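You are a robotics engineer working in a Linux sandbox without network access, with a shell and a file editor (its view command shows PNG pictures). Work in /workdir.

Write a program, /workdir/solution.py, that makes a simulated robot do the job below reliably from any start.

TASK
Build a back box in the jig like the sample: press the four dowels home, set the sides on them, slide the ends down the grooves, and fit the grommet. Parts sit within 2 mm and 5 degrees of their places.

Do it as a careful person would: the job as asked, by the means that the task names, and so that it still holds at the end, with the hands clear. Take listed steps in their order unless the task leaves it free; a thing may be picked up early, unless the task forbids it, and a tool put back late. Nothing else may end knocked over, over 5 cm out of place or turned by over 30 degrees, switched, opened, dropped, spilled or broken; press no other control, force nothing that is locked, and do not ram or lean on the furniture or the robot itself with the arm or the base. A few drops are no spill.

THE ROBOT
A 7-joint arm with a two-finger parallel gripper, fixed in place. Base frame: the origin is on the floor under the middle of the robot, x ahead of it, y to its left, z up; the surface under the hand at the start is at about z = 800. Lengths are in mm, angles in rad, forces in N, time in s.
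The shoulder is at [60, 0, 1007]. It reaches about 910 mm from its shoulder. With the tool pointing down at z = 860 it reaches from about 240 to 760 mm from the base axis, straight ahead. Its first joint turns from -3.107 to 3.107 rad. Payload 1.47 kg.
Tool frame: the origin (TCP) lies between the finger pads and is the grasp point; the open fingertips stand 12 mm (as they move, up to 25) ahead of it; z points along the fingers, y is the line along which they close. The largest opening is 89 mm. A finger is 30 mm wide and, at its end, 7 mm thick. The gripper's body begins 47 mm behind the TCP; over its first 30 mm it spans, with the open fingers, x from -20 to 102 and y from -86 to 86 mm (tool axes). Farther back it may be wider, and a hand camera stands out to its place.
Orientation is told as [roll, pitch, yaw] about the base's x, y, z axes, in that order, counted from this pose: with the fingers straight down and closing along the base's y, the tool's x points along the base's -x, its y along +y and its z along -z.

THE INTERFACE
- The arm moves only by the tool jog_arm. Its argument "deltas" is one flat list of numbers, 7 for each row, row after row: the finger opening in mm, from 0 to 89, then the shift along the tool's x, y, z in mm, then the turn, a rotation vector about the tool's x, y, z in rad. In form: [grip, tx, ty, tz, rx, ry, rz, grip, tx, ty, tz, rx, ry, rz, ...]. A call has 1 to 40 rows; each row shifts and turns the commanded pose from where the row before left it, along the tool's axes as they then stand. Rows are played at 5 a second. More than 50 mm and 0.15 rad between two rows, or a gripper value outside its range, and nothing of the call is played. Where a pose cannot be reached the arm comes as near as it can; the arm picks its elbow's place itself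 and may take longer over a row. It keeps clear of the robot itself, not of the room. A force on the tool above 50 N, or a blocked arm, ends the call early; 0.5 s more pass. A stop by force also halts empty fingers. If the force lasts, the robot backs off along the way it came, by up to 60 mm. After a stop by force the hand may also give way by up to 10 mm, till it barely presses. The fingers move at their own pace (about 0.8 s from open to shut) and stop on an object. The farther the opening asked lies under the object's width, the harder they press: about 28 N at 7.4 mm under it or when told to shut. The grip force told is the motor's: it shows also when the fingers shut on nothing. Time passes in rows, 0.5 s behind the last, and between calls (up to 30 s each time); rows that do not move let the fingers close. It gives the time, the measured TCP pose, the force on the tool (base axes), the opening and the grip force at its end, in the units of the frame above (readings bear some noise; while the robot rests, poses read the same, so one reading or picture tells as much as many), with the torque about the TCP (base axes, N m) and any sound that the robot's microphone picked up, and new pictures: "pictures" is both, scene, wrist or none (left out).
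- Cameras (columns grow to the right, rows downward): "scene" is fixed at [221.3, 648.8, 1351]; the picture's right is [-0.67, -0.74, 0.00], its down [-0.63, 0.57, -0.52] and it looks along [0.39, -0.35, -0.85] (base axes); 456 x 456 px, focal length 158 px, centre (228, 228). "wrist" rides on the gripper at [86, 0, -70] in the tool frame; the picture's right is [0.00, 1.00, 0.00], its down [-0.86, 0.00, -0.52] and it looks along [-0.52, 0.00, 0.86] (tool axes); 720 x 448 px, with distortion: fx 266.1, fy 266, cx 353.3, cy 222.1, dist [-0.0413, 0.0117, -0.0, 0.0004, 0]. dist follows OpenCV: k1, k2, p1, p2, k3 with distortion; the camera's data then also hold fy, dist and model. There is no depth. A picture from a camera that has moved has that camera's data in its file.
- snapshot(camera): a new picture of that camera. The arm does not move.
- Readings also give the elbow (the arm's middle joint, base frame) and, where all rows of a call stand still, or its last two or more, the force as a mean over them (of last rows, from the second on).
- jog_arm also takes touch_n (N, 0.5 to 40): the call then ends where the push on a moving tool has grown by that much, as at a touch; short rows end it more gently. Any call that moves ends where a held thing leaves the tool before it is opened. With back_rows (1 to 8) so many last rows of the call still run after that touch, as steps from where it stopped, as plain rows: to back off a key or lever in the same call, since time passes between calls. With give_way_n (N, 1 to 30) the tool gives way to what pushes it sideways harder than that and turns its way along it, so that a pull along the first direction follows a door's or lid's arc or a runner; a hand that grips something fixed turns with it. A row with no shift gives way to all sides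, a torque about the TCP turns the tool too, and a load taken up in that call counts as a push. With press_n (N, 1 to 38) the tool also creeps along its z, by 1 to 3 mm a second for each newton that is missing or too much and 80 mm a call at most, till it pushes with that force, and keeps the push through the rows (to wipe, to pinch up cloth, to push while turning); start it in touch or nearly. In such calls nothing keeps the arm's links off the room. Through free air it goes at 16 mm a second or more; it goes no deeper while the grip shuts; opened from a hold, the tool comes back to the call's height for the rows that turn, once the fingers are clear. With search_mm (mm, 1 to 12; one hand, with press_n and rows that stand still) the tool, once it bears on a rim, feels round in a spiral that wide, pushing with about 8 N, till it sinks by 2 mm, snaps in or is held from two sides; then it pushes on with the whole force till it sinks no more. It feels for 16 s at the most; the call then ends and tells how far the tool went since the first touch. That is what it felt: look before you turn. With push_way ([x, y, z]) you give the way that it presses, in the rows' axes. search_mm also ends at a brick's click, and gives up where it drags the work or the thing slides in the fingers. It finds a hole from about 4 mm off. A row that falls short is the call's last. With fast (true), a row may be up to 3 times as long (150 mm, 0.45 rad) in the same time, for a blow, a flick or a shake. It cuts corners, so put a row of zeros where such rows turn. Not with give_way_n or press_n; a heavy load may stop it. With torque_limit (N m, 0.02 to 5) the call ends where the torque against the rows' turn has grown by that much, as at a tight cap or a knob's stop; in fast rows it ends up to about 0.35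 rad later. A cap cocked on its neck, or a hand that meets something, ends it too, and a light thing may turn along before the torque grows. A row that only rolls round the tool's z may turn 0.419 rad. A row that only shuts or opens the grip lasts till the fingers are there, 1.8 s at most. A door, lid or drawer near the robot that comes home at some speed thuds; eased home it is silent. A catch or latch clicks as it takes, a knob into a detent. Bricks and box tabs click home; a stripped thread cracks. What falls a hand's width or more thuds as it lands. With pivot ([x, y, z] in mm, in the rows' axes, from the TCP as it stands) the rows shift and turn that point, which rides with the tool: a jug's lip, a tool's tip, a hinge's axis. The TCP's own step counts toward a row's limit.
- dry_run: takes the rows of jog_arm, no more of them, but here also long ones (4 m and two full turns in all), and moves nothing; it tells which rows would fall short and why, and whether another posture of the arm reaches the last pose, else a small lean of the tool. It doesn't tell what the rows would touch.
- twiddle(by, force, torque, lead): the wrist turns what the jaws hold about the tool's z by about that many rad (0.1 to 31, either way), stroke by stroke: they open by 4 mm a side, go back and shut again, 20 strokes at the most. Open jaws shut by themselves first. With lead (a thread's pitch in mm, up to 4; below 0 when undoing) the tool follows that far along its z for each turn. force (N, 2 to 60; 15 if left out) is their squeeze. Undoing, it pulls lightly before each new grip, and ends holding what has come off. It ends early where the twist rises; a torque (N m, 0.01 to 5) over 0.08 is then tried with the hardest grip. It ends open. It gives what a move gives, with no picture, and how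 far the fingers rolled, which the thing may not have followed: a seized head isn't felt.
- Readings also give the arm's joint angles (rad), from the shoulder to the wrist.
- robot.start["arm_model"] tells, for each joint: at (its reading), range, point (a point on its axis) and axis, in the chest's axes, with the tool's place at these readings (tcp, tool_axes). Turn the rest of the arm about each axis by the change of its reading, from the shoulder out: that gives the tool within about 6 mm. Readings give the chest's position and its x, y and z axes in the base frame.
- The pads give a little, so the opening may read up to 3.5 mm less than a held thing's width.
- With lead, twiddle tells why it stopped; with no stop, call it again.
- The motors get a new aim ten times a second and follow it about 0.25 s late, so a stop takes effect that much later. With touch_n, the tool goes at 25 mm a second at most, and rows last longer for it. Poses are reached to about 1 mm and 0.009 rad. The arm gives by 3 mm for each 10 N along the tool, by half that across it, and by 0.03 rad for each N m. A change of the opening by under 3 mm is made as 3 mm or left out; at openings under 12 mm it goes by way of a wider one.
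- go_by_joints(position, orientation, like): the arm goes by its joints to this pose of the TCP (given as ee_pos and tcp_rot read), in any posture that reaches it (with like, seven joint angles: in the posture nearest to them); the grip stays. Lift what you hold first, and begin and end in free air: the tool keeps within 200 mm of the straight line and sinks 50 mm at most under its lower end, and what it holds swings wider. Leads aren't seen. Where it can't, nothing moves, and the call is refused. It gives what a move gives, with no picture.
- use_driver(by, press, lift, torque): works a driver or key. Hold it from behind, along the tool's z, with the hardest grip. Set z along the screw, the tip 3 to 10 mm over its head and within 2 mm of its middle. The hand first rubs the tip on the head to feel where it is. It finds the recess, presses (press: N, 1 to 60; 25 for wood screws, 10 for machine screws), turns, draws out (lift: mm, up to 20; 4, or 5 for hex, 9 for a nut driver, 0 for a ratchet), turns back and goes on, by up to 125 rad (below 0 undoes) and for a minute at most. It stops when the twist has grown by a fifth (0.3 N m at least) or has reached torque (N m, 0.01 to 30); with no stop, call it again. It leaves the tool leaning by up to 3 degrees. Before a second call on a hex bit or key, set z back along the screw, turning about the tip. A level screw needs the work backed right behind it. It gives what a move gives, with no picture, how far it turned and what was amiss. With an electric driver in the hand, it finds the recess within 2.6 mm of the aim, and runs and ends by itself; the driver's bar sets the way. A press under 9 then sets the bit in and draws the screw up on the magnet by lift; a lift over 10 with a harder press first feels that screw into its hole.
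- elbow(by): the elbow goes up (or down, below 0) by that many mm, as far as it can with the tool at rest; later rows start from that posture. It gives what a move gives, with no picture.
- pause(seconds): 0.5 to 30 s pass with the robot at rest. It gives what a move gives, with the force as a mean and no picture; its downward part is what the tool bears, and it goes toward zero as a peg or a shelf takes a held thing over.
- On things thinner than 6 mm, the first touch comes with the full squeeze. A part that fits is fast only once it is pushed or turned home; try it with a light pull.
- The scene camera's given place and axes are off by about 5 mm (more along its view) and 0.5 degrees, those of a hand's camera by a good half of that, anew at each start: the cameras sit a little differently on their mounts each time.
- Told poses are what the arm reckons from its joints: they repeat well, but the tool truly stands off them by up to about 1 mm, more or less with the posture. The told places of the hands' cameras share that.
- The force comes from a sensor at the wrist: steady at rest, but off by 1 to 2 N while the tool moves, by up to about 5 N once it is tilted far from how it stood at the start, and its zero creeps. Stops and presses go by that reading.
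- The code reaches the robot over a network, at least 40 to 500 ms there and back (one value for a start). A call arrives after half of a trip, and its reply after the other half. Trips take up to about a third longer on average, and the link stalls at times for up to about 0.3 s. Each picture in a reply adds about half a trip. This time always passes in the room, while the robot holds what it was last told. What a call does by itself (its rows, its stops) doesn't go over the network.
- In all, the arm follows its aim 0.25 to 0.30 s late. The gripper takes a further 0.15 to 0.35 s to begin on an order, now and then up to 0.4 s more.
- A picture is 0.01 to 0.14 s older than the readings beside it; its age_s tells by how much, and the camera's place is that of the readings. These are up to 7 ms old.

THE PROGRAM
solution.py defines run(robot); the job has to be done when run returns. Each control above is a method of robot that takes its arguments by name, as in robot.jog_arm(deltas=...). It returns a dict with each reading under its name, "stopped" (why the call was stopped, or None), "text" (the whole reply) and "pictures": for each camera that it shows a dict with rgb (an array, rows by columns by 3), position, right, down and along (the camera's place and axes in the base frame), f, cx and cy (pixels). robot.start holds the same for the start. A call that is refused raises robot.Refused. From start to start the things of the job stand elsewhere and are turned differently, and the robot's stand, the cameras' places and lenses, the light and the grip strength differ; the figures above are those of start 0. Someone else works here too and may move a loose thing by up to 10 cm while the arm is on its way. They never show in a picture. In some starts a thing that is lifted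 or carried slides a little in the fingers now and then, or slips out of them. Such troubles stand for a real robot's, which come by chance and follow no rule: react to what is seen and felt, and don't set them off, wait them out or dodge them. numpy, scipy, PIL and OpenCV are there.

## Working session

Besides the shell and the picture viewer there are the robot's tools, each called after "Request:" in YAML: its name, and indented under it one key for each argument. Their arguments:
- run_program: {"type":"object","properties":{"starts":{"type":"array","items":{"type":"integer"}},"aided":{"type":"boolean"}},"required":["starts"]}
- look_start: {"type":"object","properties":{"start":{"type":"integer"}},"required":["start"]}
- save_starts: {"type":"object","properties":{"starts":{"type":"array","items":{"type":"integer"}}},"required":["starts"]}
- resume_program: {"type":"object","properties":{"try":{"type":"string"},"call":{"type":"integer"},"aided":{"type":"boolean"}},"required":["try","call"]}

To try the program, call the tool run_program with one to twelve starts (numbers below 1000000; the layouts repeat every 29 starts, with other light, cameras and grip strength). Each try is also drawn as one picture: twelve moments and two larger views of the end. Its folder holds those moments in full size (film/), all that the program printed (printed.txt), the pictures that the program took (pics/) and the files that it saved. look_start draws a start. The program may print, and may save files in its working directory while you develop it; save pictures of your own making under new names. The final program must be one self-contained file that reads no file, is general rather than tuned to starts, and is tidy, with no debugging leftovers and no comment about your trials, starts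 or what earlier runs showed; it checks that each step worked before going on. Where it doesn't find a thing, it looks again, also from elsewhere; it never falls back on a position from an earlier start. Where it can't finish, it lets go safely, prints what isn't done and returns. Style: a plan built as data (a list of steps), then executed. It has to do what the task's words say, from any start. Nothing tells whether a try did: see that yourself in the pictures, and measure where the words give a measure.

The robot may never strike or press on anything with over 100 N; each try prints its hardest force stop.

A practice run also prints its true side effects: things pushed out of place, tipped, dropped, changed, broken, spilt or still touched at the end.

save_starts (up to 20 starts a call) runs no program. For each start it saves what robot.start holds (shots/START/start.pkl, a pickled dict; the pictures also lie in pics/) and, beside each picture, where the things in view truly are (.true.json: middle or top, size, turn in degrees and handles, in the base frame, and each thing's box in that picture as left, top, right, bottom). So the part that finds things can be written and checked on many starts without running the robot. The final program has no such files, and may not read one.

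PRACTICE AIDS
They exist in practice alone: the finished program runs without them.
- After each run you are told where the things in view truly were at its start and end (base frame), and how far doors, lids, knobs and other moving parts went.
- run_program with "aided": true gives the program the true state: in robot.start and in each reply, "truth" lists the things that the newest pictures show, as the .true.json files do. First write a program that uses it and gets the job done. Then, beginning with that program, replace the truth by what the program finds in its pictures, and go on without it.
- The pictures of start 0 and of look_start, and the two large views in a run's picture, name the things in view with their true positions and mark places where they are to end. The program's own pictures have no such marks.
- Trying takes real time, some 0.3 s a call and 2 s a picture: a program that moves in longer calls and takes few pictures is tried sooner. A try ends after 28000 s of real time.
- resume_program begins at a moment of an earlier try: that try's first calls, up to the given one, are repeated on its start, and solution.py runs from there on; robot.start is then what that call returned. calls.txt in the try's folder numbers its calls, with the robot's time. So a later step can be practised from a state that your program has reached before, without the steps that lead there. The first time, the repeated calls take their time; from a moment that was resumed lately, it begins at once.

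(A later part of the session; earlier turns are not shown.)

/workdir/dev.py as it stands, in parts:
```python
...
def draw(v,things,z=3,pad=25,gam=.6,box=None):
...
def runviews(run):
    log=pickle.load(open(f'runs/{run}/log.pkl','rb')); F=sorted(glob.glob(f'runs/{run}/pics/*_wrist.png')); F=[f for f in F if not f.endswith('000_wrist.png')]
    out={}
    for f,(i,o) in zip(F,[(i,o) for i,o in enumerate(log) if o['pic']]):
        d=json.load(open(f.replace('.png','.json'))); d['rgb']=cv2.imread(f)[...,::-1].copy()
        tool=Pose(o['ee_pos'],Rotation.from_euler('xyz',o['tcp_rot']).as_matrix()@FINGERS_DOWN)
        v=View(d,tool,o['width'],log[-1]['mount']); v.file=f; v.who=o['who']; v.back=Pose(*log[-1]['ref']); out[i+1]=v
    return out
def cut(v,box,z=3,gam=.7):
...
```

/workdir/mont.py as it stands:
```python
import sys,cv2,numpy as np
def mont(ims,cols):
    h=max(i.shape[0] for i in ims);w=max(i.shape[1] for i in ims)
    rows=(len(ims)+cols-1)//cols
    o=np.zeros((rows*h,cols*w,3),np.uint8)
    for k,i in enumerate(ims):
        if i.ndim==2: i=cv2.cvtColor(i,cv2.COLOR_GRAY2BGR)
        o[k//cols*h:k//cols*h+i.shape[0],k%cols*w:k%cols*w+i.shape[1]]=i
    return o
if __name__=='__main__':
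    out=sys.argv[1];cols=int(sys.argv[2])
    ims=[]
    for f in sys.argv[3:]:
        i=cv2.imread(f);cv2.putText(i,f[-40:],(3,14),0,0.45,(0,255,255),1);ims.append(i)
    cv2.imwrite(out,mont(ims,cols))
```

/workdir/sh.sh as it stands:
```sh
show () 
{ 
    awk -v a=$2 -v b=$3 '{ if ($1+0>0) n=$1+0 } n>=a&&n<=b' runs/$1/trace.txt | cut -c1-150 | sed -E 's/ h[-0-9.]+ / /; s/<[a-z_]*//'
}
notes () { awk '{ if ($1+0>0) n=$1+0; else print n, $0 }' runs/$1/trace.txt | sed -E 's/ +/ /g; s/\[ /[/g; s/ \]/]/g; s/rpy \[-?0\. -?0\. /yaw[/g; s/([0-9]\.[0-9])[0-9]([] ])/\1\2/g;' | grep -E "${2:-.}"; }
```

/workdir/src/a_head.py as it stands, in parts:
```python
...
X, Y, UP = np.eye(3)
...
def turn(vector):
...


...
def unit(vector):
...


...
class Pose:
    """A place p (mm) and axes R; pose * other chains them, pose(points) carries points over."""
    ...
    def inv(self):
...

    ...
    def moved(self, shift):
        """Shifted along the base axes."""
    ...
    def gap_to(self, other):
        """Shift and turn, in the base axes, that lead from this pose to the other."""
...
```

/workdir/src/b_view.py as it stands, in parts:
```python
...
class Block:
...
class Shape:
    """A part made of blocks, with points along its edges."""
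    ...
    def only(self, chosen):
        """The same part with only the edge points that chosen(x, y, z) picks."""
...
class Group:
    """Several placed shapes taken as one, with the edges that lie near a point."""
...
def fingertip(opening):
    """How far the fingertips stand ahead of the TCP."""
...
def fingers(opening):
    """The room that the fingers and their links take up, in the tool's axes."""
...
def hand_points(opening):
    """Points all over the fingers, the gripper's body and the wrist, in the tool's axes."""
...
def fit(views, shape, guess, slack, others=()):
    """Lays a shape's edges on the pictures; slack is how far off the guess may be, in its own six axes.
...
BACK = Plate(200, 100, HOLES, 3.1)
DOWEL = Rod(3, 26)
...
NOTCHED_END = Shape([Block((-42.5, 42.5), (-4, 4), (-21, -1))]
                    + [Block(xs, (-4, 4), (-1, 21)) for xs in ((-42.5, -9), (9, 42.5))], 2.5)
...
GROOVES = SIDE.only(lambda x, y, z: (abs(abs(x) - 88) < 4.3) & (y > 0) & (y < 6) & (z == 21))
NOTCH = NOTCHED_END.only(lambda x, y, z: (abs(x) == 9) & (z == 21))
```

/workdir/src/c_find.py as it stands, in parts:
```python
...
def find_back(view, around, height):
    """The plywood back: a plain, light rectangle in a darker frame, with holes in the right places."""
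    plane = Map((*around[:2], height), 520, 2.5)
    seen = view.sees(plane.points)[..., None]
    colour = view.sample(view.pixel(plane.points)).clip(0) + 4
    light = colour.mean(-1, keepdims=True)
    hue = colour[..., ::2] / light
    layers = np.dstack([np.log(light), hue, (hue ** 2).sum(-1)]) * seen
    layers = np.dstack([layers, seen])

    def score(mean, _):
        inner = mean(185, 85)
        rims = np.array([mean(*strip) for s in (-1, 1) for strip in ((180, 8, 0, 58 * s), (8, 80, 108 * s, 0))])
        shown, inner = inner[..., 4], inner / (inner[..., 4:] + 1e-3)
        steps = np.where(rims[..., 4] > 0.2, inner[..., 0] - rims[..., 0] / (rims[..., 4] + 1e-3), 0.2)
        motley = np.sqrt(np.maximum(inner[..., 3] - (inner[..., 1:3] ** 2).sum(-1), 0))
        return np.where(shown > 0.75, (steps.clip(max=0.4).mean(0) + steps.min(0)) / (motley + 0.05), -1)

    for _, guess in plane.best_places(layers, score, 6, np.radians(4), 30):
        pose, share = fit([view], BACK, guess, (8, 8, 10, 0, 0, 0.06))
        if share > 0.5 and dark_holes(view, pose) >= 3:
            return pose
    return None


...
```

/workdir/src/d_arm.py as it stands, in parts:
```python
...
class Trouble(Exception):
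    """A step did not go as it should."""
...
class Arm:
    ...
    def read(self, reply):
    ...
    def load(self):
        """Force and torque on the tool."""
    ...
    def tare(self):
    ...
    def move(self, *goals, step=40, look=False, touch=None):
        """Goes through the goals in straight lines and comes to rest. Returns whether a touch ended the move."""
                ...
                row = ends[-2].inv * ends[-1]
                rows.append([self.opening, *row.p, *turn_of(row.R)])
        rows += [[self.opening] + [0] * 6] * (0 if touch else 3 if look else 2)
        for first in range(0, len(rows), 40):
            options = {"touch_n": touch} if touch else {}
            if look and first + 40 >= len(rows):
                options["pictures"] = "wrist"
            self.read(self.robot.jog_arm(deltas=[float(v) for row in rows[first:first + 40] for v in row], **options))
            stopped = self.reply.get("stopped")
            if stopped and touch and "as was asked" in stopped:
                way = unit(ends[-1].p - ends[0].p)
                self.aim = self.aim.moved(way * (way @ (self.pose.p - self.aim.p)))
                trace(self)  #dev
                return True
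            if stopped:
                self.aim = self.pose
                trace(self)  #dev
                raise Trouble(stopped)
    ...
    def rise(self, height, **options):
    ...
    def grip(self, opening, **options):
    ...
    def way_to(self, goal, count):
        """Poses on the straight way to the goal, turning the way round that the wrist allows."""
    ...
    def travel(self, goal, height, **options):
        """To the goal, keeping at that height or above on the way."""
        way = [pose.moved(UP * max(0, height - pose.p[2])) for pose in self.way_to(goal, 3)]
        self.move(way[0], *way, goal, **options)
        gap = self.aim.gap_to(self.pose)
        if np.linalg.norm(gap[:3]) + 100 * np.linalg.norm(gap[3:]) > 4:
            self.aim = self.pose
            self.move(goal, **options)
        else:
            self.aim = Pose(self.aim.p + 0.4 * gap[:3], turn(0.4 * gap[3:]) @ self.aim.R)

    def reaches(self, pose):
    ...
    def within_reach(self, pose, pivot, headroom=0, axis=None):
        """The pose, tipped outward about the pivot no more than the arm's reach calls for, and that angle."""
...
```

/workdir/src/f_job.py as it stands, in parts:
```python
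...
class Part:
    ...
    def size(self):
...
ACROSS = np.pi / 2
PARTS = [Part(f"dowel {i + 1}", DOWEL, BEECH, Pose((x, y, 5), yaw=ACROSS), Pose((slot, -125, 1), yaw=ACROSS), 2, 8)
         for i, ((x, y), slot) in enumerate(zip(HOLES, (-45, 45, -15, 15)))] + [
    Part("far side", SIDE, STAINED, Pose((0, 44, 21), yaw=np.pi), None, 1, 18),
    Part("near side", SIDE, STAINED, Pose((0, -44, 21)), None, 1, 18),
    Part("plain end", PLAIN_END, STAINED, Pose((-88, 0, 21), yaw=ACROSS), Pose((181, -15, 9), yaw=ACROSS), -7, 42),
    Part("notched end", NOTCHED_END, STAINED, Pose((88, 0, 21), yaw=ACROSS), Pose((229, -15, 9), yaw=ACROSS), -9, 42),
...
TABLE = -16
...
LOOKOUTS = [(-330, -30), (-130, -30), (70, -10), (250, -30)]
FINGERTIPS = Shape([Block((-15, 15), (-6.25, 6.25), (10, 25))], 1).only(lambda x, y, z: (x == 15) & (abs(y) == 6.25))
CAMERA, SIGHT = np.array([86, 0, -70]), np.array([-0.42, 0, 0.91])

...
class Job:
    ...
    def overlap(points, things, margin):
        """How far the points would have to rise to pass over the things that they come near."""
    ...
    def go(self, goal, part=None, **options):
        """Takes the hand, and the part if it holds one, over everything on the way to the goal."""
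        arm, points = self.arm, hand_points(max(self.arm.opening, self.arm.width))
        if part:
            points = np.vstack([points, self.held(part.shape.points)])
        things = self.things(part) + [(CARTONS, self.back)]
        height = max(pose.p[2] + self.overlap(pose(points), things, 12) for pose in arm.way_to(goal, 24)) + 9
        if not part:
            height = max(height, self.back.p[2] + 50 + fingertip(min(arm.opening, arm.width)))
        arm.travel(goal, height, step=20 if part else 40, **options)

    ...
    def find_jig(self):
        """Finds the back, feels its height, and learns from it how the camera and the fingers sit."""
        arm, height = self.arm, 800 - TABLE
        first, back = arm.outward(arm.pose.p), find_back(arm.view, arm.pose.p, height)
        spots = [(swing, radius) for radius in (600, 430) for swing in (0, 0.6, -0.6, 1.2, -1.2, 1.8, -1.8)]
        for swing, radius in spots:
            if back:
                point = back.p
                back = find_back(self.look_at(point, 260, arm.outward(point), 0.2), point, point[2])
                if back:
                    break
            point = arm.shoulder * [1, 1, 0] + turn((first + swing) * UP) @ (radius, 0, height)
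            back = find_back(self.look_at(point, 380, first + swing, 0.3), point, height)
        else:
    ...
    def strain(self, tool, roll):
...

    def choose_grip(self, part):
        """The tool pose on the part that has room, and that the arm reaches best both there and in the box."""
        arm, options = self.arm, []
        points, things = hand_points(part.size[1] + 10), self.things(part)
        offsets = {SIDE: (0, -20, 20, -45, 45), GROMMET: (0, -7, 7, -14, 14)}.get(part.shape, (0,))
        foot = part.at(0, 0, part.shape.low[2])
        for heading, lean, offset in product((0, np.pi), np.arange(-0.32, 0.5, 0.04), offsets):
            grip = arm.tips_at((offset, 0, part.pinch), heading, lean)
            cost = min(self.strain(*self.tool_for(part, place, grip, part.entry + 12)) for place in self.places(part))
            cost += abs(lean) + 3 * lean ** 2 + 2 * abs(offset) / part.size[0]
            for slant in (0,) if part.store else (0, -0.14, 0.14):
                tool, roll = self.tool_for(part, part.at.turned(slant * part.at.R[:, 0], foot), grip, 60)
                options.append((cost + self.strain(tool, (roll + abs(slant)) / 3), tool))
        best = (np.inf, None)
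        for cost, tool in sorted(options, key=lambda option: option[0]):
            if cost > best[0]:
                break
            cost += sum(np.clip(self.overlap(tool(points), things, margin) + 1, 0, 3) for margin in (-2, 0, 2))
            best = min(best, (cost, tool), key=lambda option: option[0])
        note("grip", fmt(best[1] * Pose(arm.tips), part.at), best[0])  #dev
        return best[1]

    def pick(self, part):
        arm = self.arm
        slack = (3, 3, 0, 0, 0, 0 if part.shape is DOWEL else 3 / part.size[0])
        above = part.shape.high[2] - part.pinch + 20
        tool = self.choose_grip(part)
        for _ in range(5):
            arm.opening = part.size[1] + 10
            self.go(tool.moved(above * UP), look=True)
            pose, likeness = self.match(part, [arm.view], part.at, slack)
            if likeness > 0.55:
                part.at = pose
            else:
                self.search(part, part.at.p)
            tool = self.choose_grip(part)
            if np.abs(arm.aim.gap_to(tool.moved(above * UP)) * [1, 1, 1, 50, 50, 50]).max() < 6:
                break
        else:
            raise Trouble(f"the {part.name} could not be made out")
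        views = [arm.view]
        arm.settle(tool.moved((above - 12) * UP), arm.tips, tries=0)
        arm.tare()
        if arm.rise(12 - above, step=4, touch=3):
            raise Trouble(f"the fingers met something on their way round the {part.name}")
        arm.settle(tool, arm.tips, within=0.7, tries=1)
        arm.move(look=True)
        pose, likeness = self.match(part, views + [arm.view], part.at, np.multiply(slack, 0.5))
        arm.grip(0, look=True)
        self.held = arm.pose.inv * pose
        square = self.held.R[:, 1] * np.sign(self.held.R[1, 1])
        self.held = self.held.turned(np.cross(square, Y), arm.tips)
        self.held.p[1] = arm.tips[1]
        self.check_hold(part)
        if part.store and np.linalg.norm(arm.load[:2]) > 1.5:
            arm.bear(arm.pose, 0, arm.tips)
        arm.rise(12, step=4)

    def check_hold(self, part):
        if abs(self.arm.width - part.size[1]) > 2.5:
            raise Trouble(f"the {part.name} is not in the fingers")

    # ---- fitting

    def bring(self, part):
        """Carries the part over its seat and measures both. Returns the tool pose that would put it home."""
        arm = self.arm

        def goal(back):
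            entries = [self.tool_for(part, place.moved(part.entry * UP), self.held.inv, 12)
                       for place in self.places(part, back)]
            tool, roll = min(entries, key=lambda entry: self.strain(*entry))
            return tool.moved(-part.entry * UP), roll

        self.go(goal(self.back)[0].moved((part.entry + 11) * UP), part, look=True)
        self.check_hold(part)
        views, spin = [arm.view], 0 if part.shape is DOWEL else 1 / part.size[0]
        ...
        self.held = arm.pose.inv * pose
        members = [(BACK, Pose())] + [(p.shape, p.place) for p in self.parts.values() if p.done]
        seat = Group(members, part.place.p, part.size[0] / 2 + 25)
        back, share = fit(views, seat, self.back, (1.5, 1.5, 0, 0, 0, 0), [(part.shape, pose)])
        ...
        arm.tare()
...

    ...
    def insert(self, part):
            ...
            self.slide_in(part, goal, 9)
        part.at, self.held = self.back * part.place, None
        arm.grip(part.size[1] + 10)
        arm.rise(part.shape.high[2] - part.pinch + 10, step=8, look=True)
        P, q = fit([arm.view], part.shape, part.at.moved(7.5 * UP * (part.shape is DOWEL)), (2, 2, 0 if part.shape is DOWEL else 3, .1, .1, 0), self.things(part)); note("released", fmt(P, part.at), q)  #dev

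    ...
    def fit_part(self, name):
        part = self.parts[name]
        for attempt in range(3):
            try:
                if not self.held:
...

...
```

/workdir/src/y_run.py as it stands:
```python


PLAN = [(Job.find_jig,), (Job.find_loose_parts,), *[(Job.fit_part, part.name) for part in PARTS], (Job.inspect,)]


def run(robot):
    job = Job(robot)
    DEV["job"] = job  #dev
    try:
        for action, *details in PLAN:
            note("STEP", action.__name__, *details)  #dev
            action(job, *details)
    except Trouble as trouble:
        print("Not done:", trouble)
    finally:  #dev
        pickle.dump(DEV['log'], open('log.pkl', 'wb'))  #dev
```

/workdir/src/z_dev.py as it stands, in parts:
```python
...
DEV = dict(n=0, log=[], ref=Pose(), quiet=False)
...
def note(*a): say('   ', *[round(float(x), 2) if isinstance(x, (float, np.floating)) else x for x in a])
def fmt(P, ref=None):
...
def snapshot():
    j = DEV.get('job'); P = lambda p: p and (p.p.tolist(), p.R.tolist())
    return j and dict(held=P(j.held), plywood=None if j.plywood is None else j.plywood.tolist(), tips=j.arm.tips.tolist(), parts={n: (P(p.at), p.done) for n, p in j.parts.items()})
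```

```bash
cd /workdir && sed -i 's/(8, 8, 10, 0, 0, 0.06)/(8, 8, 10, 0.01, 0.01, 0.06)/' src/c_find.py && cat > t11.py <<'E'
from dev import *
ims=[]
for run in ('014_start1','014_start20'):
    V=runviews(run); log=pickle.load(open(f'runs/{run}/log.pkl','rb'))
    c=[k for k,v in V.items() if v.opening<1][0]; v=V[c]
    for th in (6,6.25,6.5,7):
      for x in (15.6,):
        F=Shape([Block((-x, x), (-th, th), (10, 25))], 1).only(lambda xx, y, z: (xx == x) & (abs(y) == th))
        P,s=fit([v],F,v.tool,(0,2.5,0,0,0,0)); print(run,th,fmt(P,v.tool),s)
    ims+=[cut(v,(310,230,400,320),6,.5),draw(v,[(F,P)],z=6,box=(310,230,400,320))]
cv2.imwrite('v/a.png',mont(ims,2))
E
python3 t11.py; . ./sh.sh; notes 014_start1 'in hand|seat|sunk|height' | head -32;  notes 014_start20 'in hand|seat|sunk|height'
```

```text
014_start1 6 [0.   0.19 0.  ] rpy [0. 0. 0.] 0.9333333333333333
014_start1 6.25 [0.   0.21 0.  ] rpy [0. 0. 0.] 0.6666666666666666
014_start1 6.5 [ 0.   -0.25  0.  ] rpy [0. 0. 0.] 0.4666666666666667
014_start1 7 [0.  1.2 0. ] rpy [0. 0. 0.] 0.5
014_start20 6 [ 0.   -0.15  0.  ] rpy [0. 0. 0.] 0.9666666666666667
014_start20 6.25 [ 0.   -0.14  0.  ] rpy [0. 0. 0.] 0.6333333333333333
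014_start20 6.5 [0.   0.33 0.  ] rpy [0. 0. 0.] 0.4666666666666667
014_start20 7 [ 0.   -1.17  0.  ] rpy [0. 0. 0.] 0.5
18 in hand [0. -0.5 0.] yaw[0.] 0.6 slid [-1.8 -0. -1.1] rpy [-0. 1.1 0.] 0.85
18 seat [-0.2 -0.5 0.] yaw[0.] 0.72
24 sunk 1.4 depth 2.7 offset [0.2 -0.6 5.2]
51 in hand [0. -0.4 0.] yaw[0.] 0.6 slid [-2.5 -0. -2.6] rpy [0. 0.8 0.] 0.89
51 seat [-0.2 0.5 0.] yaw[0.] 0.68
55 sunk 0.1 depth 3.0 offset [-0.0 0.1 4.9]
63 sunk -0.1 depth 2.8 offset [-2.3 0.2 5.1]
69 sunk 0.0 depth 2.8 offset [-0.6 1.1 5.1]
77 sunk 0.1 depth 3.0 offset [1.0 1.1 4.9]
85 sunk 0.1 depth 2.8 offset [1.9 0.1 5.1]
91 sunk 0.2 depth 3.1 offset [1.0 -1.1 4.8]
98 sunk 1.6 depth 4.8 offset [-0.1 -2.4 3.1]
126 in hand [0. -0.5 0.] yaw[0.] 0.7 slid [-0.2 0. -2.8] rpy [0. 0.1 0.] 0.81
126 seat [-0.4 -0.6 0.] yaw[0.] 0.75
133 sunk 2.1 depth 2.8 offset [0.3 0.1 5.2]
158 in hand [0. -0.3 0.] yaw[0.] 0.7 slid [-3.9 0. -4.2] rpy [-0. -3.9 0.] 0.81
158 seat [-0.4 -0.4 0.] yaw[0.] 0.69
163 sunk 2.2 depth 2.7 offset [-0.0 0.3 5.3]
189 in hand [0. -0.2 0.] yaw[-0.1] 0.8 slid [0.0 0. 0.9] rpy [-0. 0.1 0.] 0.92
189 seat [-0.4 -0.7 0.] yaw[0.] 0.68
196 height 7.8 offset [0.3 -0.0 7.8]
216 in hand [0. 1. 0.] yaw[-0.2] 0.3 slid [-3.9 0. -0.7] rpy [0. -1.0 -0.] 0.51
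216 seat [-0.0 -0.6 0.] yaw[0.] 0.96
250 in hand [-0. -0.3 -0.] yaw[-0.1] 0.3 slid [-0.5 0. -2.9] rpy [0. -2.1 -0.] 0.47
250 seat [-0.2 -0.4 0.] yaw[0.] 0.93
323 in hand [-0. 0.1 0.] yaw[-0.0] 0.3 slid [-1.2 0. -1.7] rpy [0. -1.1 0.] 0.49
323 seat [-0.4 0.0 0.] yaw[0.] 0.88
18 in hand [0. 0.2 0.] yaw[0.] 0.8 slid [-1.5 -0. -0.9] rpy [-0. 1.9 -0.] 0.84
18 seat [-0.2 -0.0 0.] yaw[0.] 0.74
24 sunk 2.8 depth 3.9 offset [0.0 -0.4 4.1]
47 in hand [0. 0.4 0.] yaw[0.] 0.6 slid [-1.5 -0. -1.0] rpy [0. 1.1 -0.] 0.74
47 seat [-0.1 -0.1 0.] yaw[0.] 0.58
51 sunk 2.7 depth 3.8 offset [-0.3 -0.9 4.1]
76 in hand [0. 0.5 0.] yaw[0.] 0.5 slid [0.1 0. 0.1] rpy [0. -2.9 -0.] 0.69
76 seat [-0.1 -0.1 0.] yaw[0.] 0.56
83 sunk 1.9 depth 2.8 offset [-0.2 0.7 5.1]
109 in hand [0. 0.6 0.] yaw[0.] 0.5 slid [-0.2 0. -0.5] rpy [0. -1.8 0.] 0.64
109 seat [-0.1 -0.3 0.] yaw[0.] 0.56
114 sunk 2.0 depth 3.0 offset [-0.2 0.1 5.]
138 in hand [0. 0.1 0.] yaw[-0.2] 0.7 slid [0.0 0. 0.9] rpy [0. -0.1 0.] 0.89
138 seat [0.1 -0.4 0.] yaw[0.] 0.83
143 height 0.1 offset [0.1 -0.1 0.1]
163 in hand [-0. 0.6 0.] yaw[-0.1] 0.7 slid [-0.0 0. 0.8] rpy [0. -0.0 0.] 0.88
163 seat [0.2 0.2 0.] yaw[0.] 0.84
169 height -0.1 offset [-0.1 -0.5 -0.1]
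189 in hand [-0. -0.0 0.] yaw[0.0] 0.8 slid [-0.2 -0. 0.3] rpy [0. 0.6 -0.] 0.89
189 seat [0.3 -0.8 0.] yaw[0.] 0.92
195 height -0.2 offset [-0.6 -0.2 -0.2]
214 in hand [0. 0.2 0.] yaw[-0.1] 0.9 slid [-0.6 -0. -0.2] rpy [0. 0.1 -0.] 0.95
214 seat [-0.2 -0.4 0.] yaw[0.] 0.92
217 height 0.0 offset [-0.4 0.0 0.]
236 in hand [0. -0.1 -0.] yaw[-0.5] 0.7 slid [0.6 -0. -0.6] rpy [0. -1.2 -0.] 0.82
236 seat [-0.4 -0.9 0.] yaw[0.] 0.96
240 height -0.1 offset [0.6 0.2 -0.0]
```

View /workdir/v/a.png

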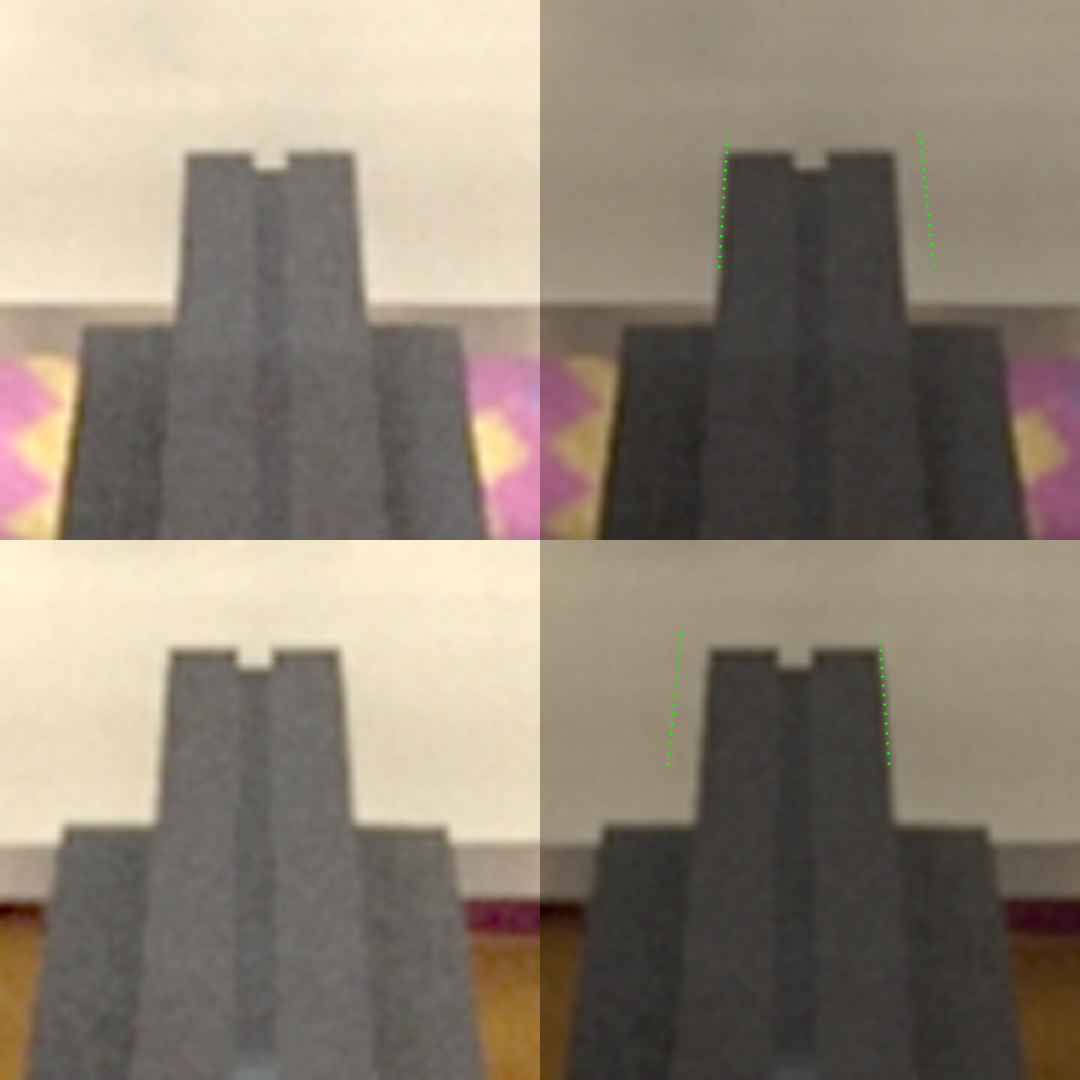

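```bash
cd /workdir && cat > inhand.py <<'E'
from dev import *
NAMES={'dowel':'wooden dowel','side':'grooved side','plain end':'plain end','notched end':'notched end','grommet':'cable grommet'}
def cases(run):
    V=runviews(run); log=pickle.load(open(f'runs/{run}/log.pkl','rb'))
    for c,v in V.items():
        o=log[c-1]; j=o['job']
        if not j or not j['held']: continue
        held=Pose(*j['held']); g=v.tool*held
        name=j.get('part') or [n for n,(p,d) in j['parts'].items() if not d][0]
        part=[p for p in PARTS if p.name==name][0]
        T=o['truth'] or []; T=T['things'] if isinstance(T,dict) else T
        T=[t for t in T if t['name']==[b for a,b in NAMES.items() if a in name][0]]
        t=min(T,key=lambda t:np.linalg.norm(t['centre']-g.p)) if T else None
        before=max(k for k in V if k<c and not log[k-1]['job']['held'])
        yield c,part,v,g,t,V[before]
if __name__=='__main__':
  ims=[]
  for run in sys.argv[1:]:
    for c,part,v,g,t,v0 in cases(run):
        print(run,c,part.name,t and (g.inv(t['centre']).round(1),t['tilt']))
        if part.shape is DOWEL:
            box=(325,225,385,315)
            ims+=[draw(v0,[(DOWEL,v0.tool*v.tool.inv*g)],z=4,box=box),draw(v,[(DOWEL,g)],z=4,box=box)]
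  cv2.imwrite('v/a.png',mont(ims,8))
E
python3 inhand.py 014_start1 014_start20
```

```text
014_start1 18 dowel 1 (array([-0.1,  0.3,  1.5]), 1)
014_start1 51 dowel 2 (array([ 0.3, -0.1,  0.6]), 0)
014_start1 126 dowel 3 (array([-0. , -0.1,  1.2]), 1)
014_start1 158 dowel 4 (array([ 0.5, -0.5,  1.1]), 0)
014_start1 189 far side (array([ 0.2, -0.8,  0.8]), 0)
014_start1 216 near side (array([ -4.2,   0.5, -10.7]), 1)
014_start1 249 near side (array([ -0.3,  -0.6, -10.3]), 3)
014_start1 250 near side (array([ -0.6,  -0.5, -10.9]), 2)
014_start1 323 near side (array([ -0.9,   0.2, -10.2]), 2)
014_start20 18 dowel 1 (array([-0.8,  0. ,  1.4]), 0)
014_start20 47 dowel 2 (array([-0.1, -0.2,  1.5]), 1)
014_start20 76 dowel 3 (array([-0.5, -0.5,  1.4]), 0)
014_start20 109 dowel 4 (array([-0.2, -0.1,  0.9]), 1)
014_start20 138 far side (array([ 0.3, -0.3,  1. ]), 0)
014_start20 163 near side (array([-0.3,  0.3,  1.6]), 0)
014_start20 189 plain end (array([0.6, 0.2, 1.6]), 0)
014_start20 214 notched end (array([-0.3, -0.5,  0.4]), 0)
014_start20 236 grommet (array([0.3, 0.1, 1.4]), 0)
```

View /workdir/v/a.png

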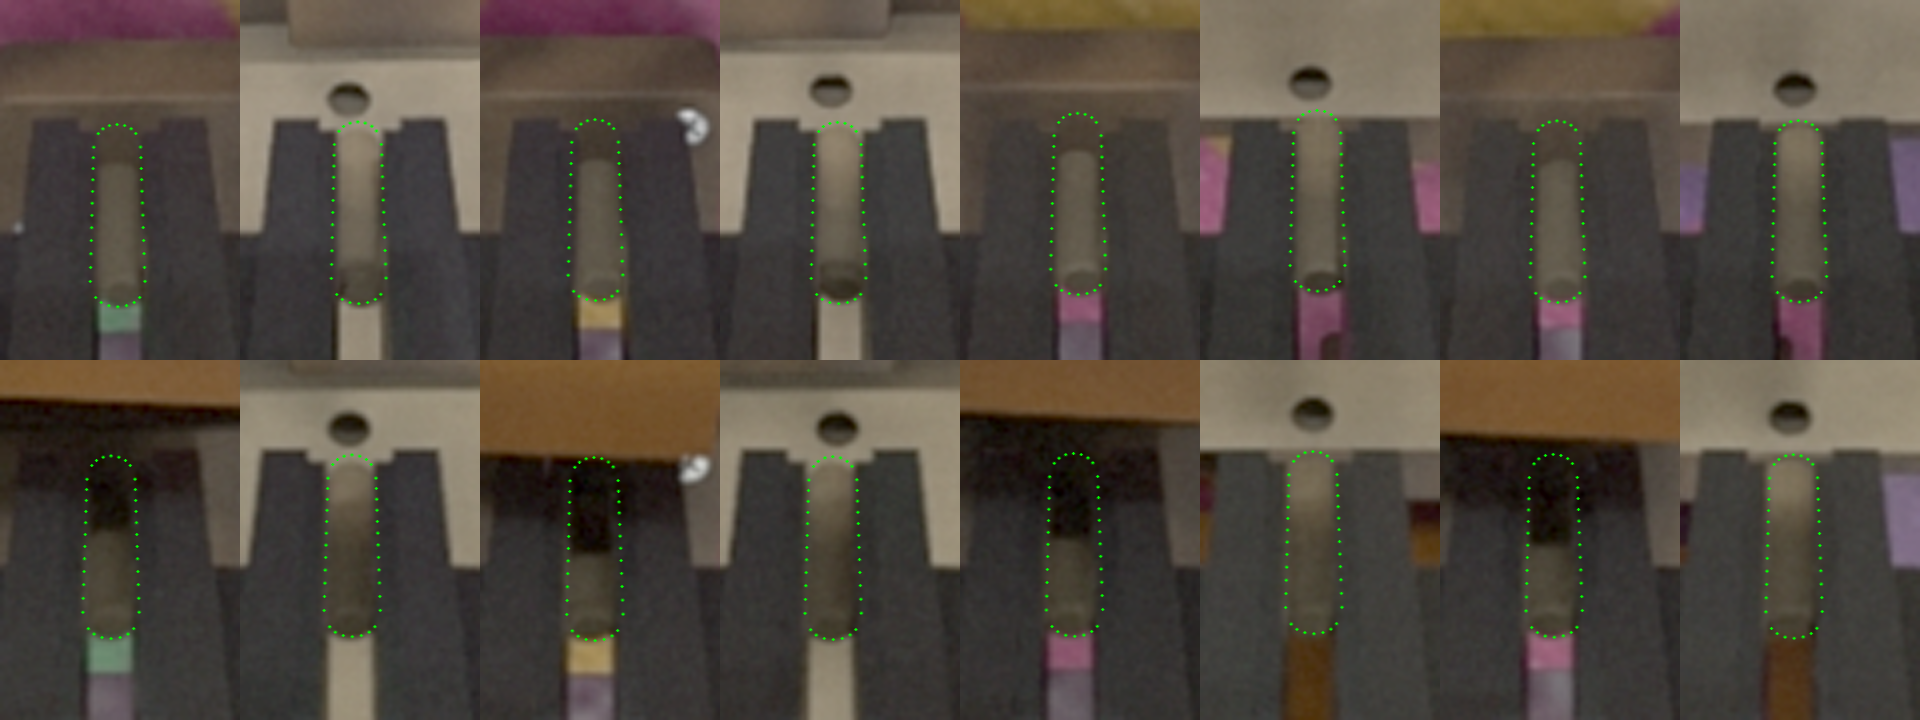

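```bash
cd /workdir && cat > t11.py <<'E'
from inhand import *
for run in sys.argv[1:]:
    for c,part,v,g,t,v0 in cases(run):
        if c in (249,250,323): continue
        k=PARTS.index(part)
        members=[(BACK,Pose())]+[(p.shape,p.place) for p in PARTS[:k]]
        out=[]
        for rad in (part.size[0]/2+25,110):
          seat=Group(members,part.place.p,rad)
          for sl in ((1.5,1.5,0,0,0,0),(1.5,1.5,1.5,0,0,0)):
            b,s=fit([v],seat,v.back,sl,[(part.shape,g)]); out.append(f'{v.back.inv(b.p).round(1)} {s:.2f}')
        print(run[4:],c,part.name[:7],*out)
E
python3 t11.py 014_start1 014_start20
```

```text
start1 18 dowel 1 [-0.2 -0.6  0. ] 0.72 [-0.2 -0.4  0.2] 0.72 [-0.2 -0.5  0. ] 0.82 [-0.1 -0.2  0.4] 0.82
start1 51 dowel 2 [-0.2  0.6  0. ] 0.68 [-0.2 -0.  -0.8] 0.74 [-0.3  0.7  0. ] 0.81 [-0.4  0.9  0.3] 0.81
start1 126 dowel 3 [-0.4 -0.6  0. ] 0.75 [-0.4 -1.5 -1.1] 0.81 [-0.4 -0.1  0. ] 0.73 [-0.3 -0.   0.5] 0.72
start1 158 dowel 4 [-0.5 -0.4  0. ] 0.69 [-0.5 -1.3 -1.1] 0.69 [-0.5 -0.3  0. ] 0.81 [-0.5 -0.3  0.1] 0.78
start1 189 far sid [-0.4 -0.8  0. ] 0.68 [-0.4 -0.4  0.5] 0.72 [-0.4 -0.8  0. ] 0.71 [-0.4 -0.6  0.3] 0.69
start1 216 near si [-0.  -0.6  0. ] 0.95 [-0.  -0.4 -0.4] 0.96 [ 0.1 -0.6  0. ] 0.98 [ 0.1 -0.3 -0.4] 0.98
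start20 18 dowel 1 [-0.3 -0.1  0. ] 0.74 [-0.3 -0.5 -0.6] 0.74 [-0.1 -0.1  0. ] 0.77 [-0.1 -0.   0.1] 0.76
start20 47 dowel 2 [-0.2 -0.1  0. ] 0.58 [-0.1 -0.5 -0.6] 0.58 [-0. -0.  0.] 0.79 [ 0.  -0.2 -0.3] 0.79
start20 76 dowel 3 [-0.2 -0.1  0. ] 0.56 [-0.1 -1.2 -1.5] 0.69 [ 0.2 -0.   0. ] 0.70 [0.2 0.  0.3] 0.73
start20 109 dowel 4 [-0.1 -0.3  0. ] 0.56 [ 0.3 -1.2 -1.2] 0.62 [ 0.  -0.3  0. ] 0.76 [ 0.  -0.3  0. ] 0.77
start20 138 far sid [ 0.2 -0.4  0. ] 0.83 [ 0.2 -0.4 -0.1] 0.76 [ 0.2 -0.4  0. ] 0.79 [ 0.2 -0.5 -0.2] 0.80
start20 163 near si [0.3 0.2 0. ] 0.84 [ 0.3 -0.   0.4] 0.85 [0.3 0.2 0. ] 0.98 [0.3 0.2 0.1] 0.98
start20 189 plain e [ 0.4 -0.9  0. ] 0.92 [ 0.4 -1.  -0.2] 0.98 [ 0.4 -0.9  0. ] 0.91 [ 0.4 -0.8  0.2] 0.91
start20 214 notched [-0.3 -0.5  0. ] 0.92 [-0.3 -0.6 -0.7] 0.93 [-0.3 -0.4  0. ] 0.93 [-0.3 -0.5 -0.4] 0.96
start20 236 grommet [-0.5 -0.9  0. ] 0.96 [-0.5 -0.   1.5] 0.89 [-0.4 -0.3  0. ] 0.80 [-0.4 -0.3  0.1] 0.77
```

```bash
cd /workdir && python3 - <<'E'
def sub(f,a,b,n=1):
    s=open(f).read(); assert s.count(a)>=1,(f,a); open(f,'w').write(s.replace(a,b) if n==0 else s.replace(a,b,n))
def between(f,a,b,new):
    s=open(f).read(); i=s.index(a); j=s.index(b,i); open(f,'w').write(s[:i]+new+s[j:])
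open('ed.py','w').write('''def sub(f,a,b,n=1):
    f='src/'+f; s=open(f).read(); assert s.count(a)>=1,(f,a); open(f,'w').write(s.replace(a,b) if n==0 else s.replace(a,b,n))
def between(f,a,b,new):
    f='src/'+f; s=open(f).read(); i=s.index(a); j=s.index(b,i); open(f,'w').write(s[:i]+new+s[j:])
''')
from ed import *
J='f_job.py'; A='d_arm.py'
between(J,'FINGERTIPS =','CAMERA, SIGHT','FINGERTIPS = Shape([Block((-16, 16), (-5.9, 5.9), (10, 24))], 1).only(lambda x, y, z: (x == 16) & (abs(y) == 5.9))\n')
sub(J,'spots = [(swing, radius) for radius in (600, 430) for swing in (0, 0.6, -0.6, 1.2, -1.2, 1.8, -1.8)]\n        for swing, radius in spots:',
 'for swing, radius in ((0, 600), (-0.6, 600), (0.6, 600), (1.2, 500), (0.4, 450), (-0.4, 450), (-1.2, 500), (0, 520)):')
sub(A,'''            stopped = self.reply.get("stopped")
''','''            stopped = self.reply.get("stopped") or "out of reach" * ("out of reach" in self.reply["text"])
''')
sub(A,'''        self.move(way[0], *way, goal, **options)
        gap = self.aim.gap_to(self.pose)
        if np.linalg.norm(gap[:3]) + 100 * np.linalg.norm(gap[3:]) > 4:
            self.aim = self.pose
            self.move(goal, **options)
        else:
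            self.aim = Pose(self.aim.p + 0.4 * gap[:3], turn(0.4 * gap[3:]) @ self.aim.R)
''','''        way = [self.within_reach(pose, pose(self.tips), -8)[0] for pose in way]
        self.move(way[0], *way, goal, **options)
        gap = self.aim.gap_to(self.pose)
        if np.linalg.norm(gap[:3]) + 100 * np.linalg.norm(gap[3:]) > 4:
            self.aim = self.pose
            self.move(goal, **options)
        else:
            self.aim = Pose(self.aim.p + 0.4 * gap[:3], turn(0.4 * gap[3:]) @ self.aim.R)
''')
sub(J,'''for pose in arm.way_to(goal, 24)) + 9
        if not part:
            height = max(height, self.back.p[2] + 50 + fingertip(min(arm.opening, arm.width)))
''','''for pose in arm.way_to(goal, 24))
        height = height + 20 if part else max(height + 9, self.back.p[2] + 50 + fingertip(min(arm.opening, arm.width)))
''')
between(J,'        self.go(goal(self.back)[0].moved((part.entry + 11)','        members =','''        self.go(goal(self.back)[0].moved((part.entry + 18) * UP), part, look=True)
        views = [arm.view]
        slid = self.regard(part)
        pose = arm.pose * self.held
''')
sub(J,'part.size[0] / 2 + 25)','110)')
sub(J,'''        arm.tare()
        return goal(back if''','''        arm.tare()
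        if slid and part.shape is DOWEL:
            self.feel_foot(part)
        return goal(back if''')
sub(J,'''    # ---- fitting
''','''    def regard(self, part):
        """Measures how the part sits in the fingers. Returns whether it has slid in them."""
        self.check_hold(part)
        views, before, round_one = [self.arm.view], self.arm.pose * self.held, part.shape is DOWEL
        spin = 0 if round_one else 1 / part.size[0]
        same, kept = fit(views, part.shape, before, (0, 1, 0, 0, 0, spin))
        slack = (0, 0.6, 3, 0, 0.05, 0) if round_one else (8, 0.6, 3, 0, 0.15, spin)
        lower, share = max((fit(views, part.shape, before.moved(-drop * UP), slack) for drop in (0, 4, 8, 12, 16)),
                           key=lambda found: found[1])
        shift = np.linalg.norm(lower(part.shape.points) - same(part.shape.points), axis=1).max()
        slid = share > kept + 0.1 and shift > 2
        note("in hand", fmt(same, before), kept, "SLID" if slid else "slid", fmt(lower, before), share)  #dev
        self.held = self.arm.pose.inv * (lower if slid else same)
        return slid

    def feel_foot(self, part):
        """Touches the back with a dowel's foot, which tells how far along the line of sight it is."""
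        arm, foot = self.arm, self.held(0, 0, part.shape.low[2])
        arm.move(arm.aim.moved(12 * unit((self.back.p - arm.aim.p) * [1, 1, 0])))
        if not arm.rise(-30, step=1.5, touch=1.5):
            raise Trouble(f"the {part.name} met nothing")
        sight = foot - CAMERA
        self.held = self.held.moved(sight * (self.back.p - arm.pose(foot))[2] / (arm.pose.R @ sight)[2])
        note("foot", self.held(0, 0, -13) - foot)  #dev
        arm.rise(5)

    def let_go(self, part, pose):
        part.at, self.held = pose, None
        self.arm.grip(part.size[1] + 10)
        self.arm.rise(part.shape.high[2] - part.pinch + 10, step=8, look=True)

    def set_down(self, part):
        """Stands the part on a free spot of the table that is easy to reach."""
        arm, options = self.arm, []
        things = self.things(part) + [(other.shape, self.back * other.place) for other in self.parts.values()]
        points = np.vstack([part.shape.points + UP, self.held.inv(hand_points(part.size[1] + 10))])
        for x, y, quarters in product(range(-240, 141, 20), range(-105, 76, 30), range(4)):
            pose = self.back * Pose((x, y, TABLE - part.shape.low[2]), yaw=quarters * ACROSS)
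            tool = pose * self.held.inv
            if arm.reaches(tool.moved(80 * UP)):
                options.append((self.strain(tool, 0) + np.linalg.norm(tool.p - arm.pose.p) / 1000 + y / 300, pose))
        for _, pose in sorted(options, key=lambda option: option[0]):
            if self.overlap(pose(points), things, 14) < 0:
                self.go(pose.moved(20 * UP) * self.held.inv, part)
                arm.tare()
                arm.rise(-26, step=2, touch=1.5)
                self.let_go(part, pose)
                return
        raise Trouble(f"there is no room to put the {part.name} down")

    def fetch_early(self, name):
        """Brings a part forward if the finished box would stand in the way of picking it up."""
        part = self.parts[name]
        box = [(other.shape, self.back * other.place) for other in self.parts.values()]
        if part.at and self.choose_grip(part, box)[0] > self.choose_grip(part)[0] + 0.5:
            self.pick(part)
            self.set_down(part)

    # ---- fitting
''')
between(J,'''        part.at, self.held = self.back * part.place, None
        arm.grip(part.size[1] + 10)''','        P, q = fit','        self.let_go(part, self.back * part.place)\n')
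sub(J,'def choose_grip(self, part):','def choose_grip(self, part, more=()):')
sub(J,'hand_points(part.size[1] + 10), self.things(part)\n        offsets','hand_points(part.size[1] + 10), [*self.things(part), *more]\n        offsets')
sub(J,'        return best[1]\n','        return best\n')
sub(J,'tool = self.choose_grip(part)','_, tool = self.choose_grip(part)',0)
sub(J,'''        part = self.parts[name]
        for attempt''','''        part = self.parts[name]
        DEV["part"] = name  #dev
        for attempt''')
sub(J,'''        part = self.parts[name]
        box =''','''        part = self.parts[name]
        DEV["part"] = name  #dev
        box =''')
sub('z_dev.py','dict(held=P(j.held),',"dict(part=DEV.get('part'), held=P(j.held),")
between('y_run.py','PLAN =','\n\n\ndef run','PLAN = [(Job.find_jig,), (Job.find_loose_parts,), *[(Job.fit_part, part.name) for part in PARTS[:4]], (Job.fetch_early, "grommet"), *[(Job.fit_part, part.name) for part in PARTS[4:]], (Job.inspect,)]')
sub('b_view.py','\nNOTCH = NOTCHED_END.only(lambda x, y, z: (abs(x) == 9) & (z == 21))','')
E
sh build.sh; cat t9.py
```

```text
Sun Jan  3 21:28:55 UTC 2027
from dev import *
from lay import layout
import time
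note=lambda *a:None
class R: pass
for s in range(29):
    r=R(); r.start=pickle.load(open(f'shots/{s}/start.pkl','rb')); job=Job(r); arm=job.arm
    c,a,g=layout(s); job.back=Pose(c+[0,0,5],yaw=a)
    for p in job.parts.values(): p.at=p.store and job.back*p.store
    S=sorted([Pose(t['centre'],yaw=np.radians(t['yaw'])) for t in g('grooved side')],key=lambda p:np.linalg.norm(p.p-c))
    job.parts['far side'].at,job.parts['near side'].at=S
    t=g('cable grommet')[0]; job.parts['grommet'].at=Pose(t['centre'],yaw=np.radians(t['yaw']+90))
    out=[]; t0=time.time()
    for p in job.parts.values():
        tool=job.choose_grip(p); G=p.at.inv*tool; z=G.R[:,2]
        ov=job.overlap(tool(hand_points(p.size[1]+10)),job.things(p),2)
        held=G.inv; sq=held.R[:,1]*np.sign(held.R[1,1]); held=held.turned(np.cross(sq,Y),arm.tips); held.p[1]=0
        t2,roll=min([job.tool_for(p,pl.moved(p.entry*UP),held.inv,12) for pl in job.places(p)],key=lambda e:job.strain(*e))
        d=lambda x:int(round(np.degrees(x)))
        o=[f'l{d(z[0])}'*(abs(z[0])>.01),f'r{d(z[1])}'*(abs(z[1])>.01),f'o{G(arm.tips)[0]:.0f}'*(abs(G(arm.tips)[0])>1),f'R{d(roll)}'*(roll>0),f'b{d(arm.bearing(tool))}'*(abs(arm.bearing(tool))>1.9),f'HIT{ov:.0f}'*(ov>-1)] if 0 else [k for k,c_ in ((f'l{d(z[0])}',abs(z[0])>.01),(f'r{d(z[1])}',abs(z[1])>.01),(f'o{G(arm.tips)[0]:.0f}',abs(G(arm.tips)[0])>1),(f'R{d(roll)}',roll>0),(f'b{d(arm.bearing(tool))}',abs(arm.bearing(tool))>1.9),(f'HIT{ov:.0f}',ov>-1)) if c_]
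        out.append(''.join(o) or '-'); p.at=job.back*p.place
    print(s,*out,'%.0fs'%(time.time()-t0))
```

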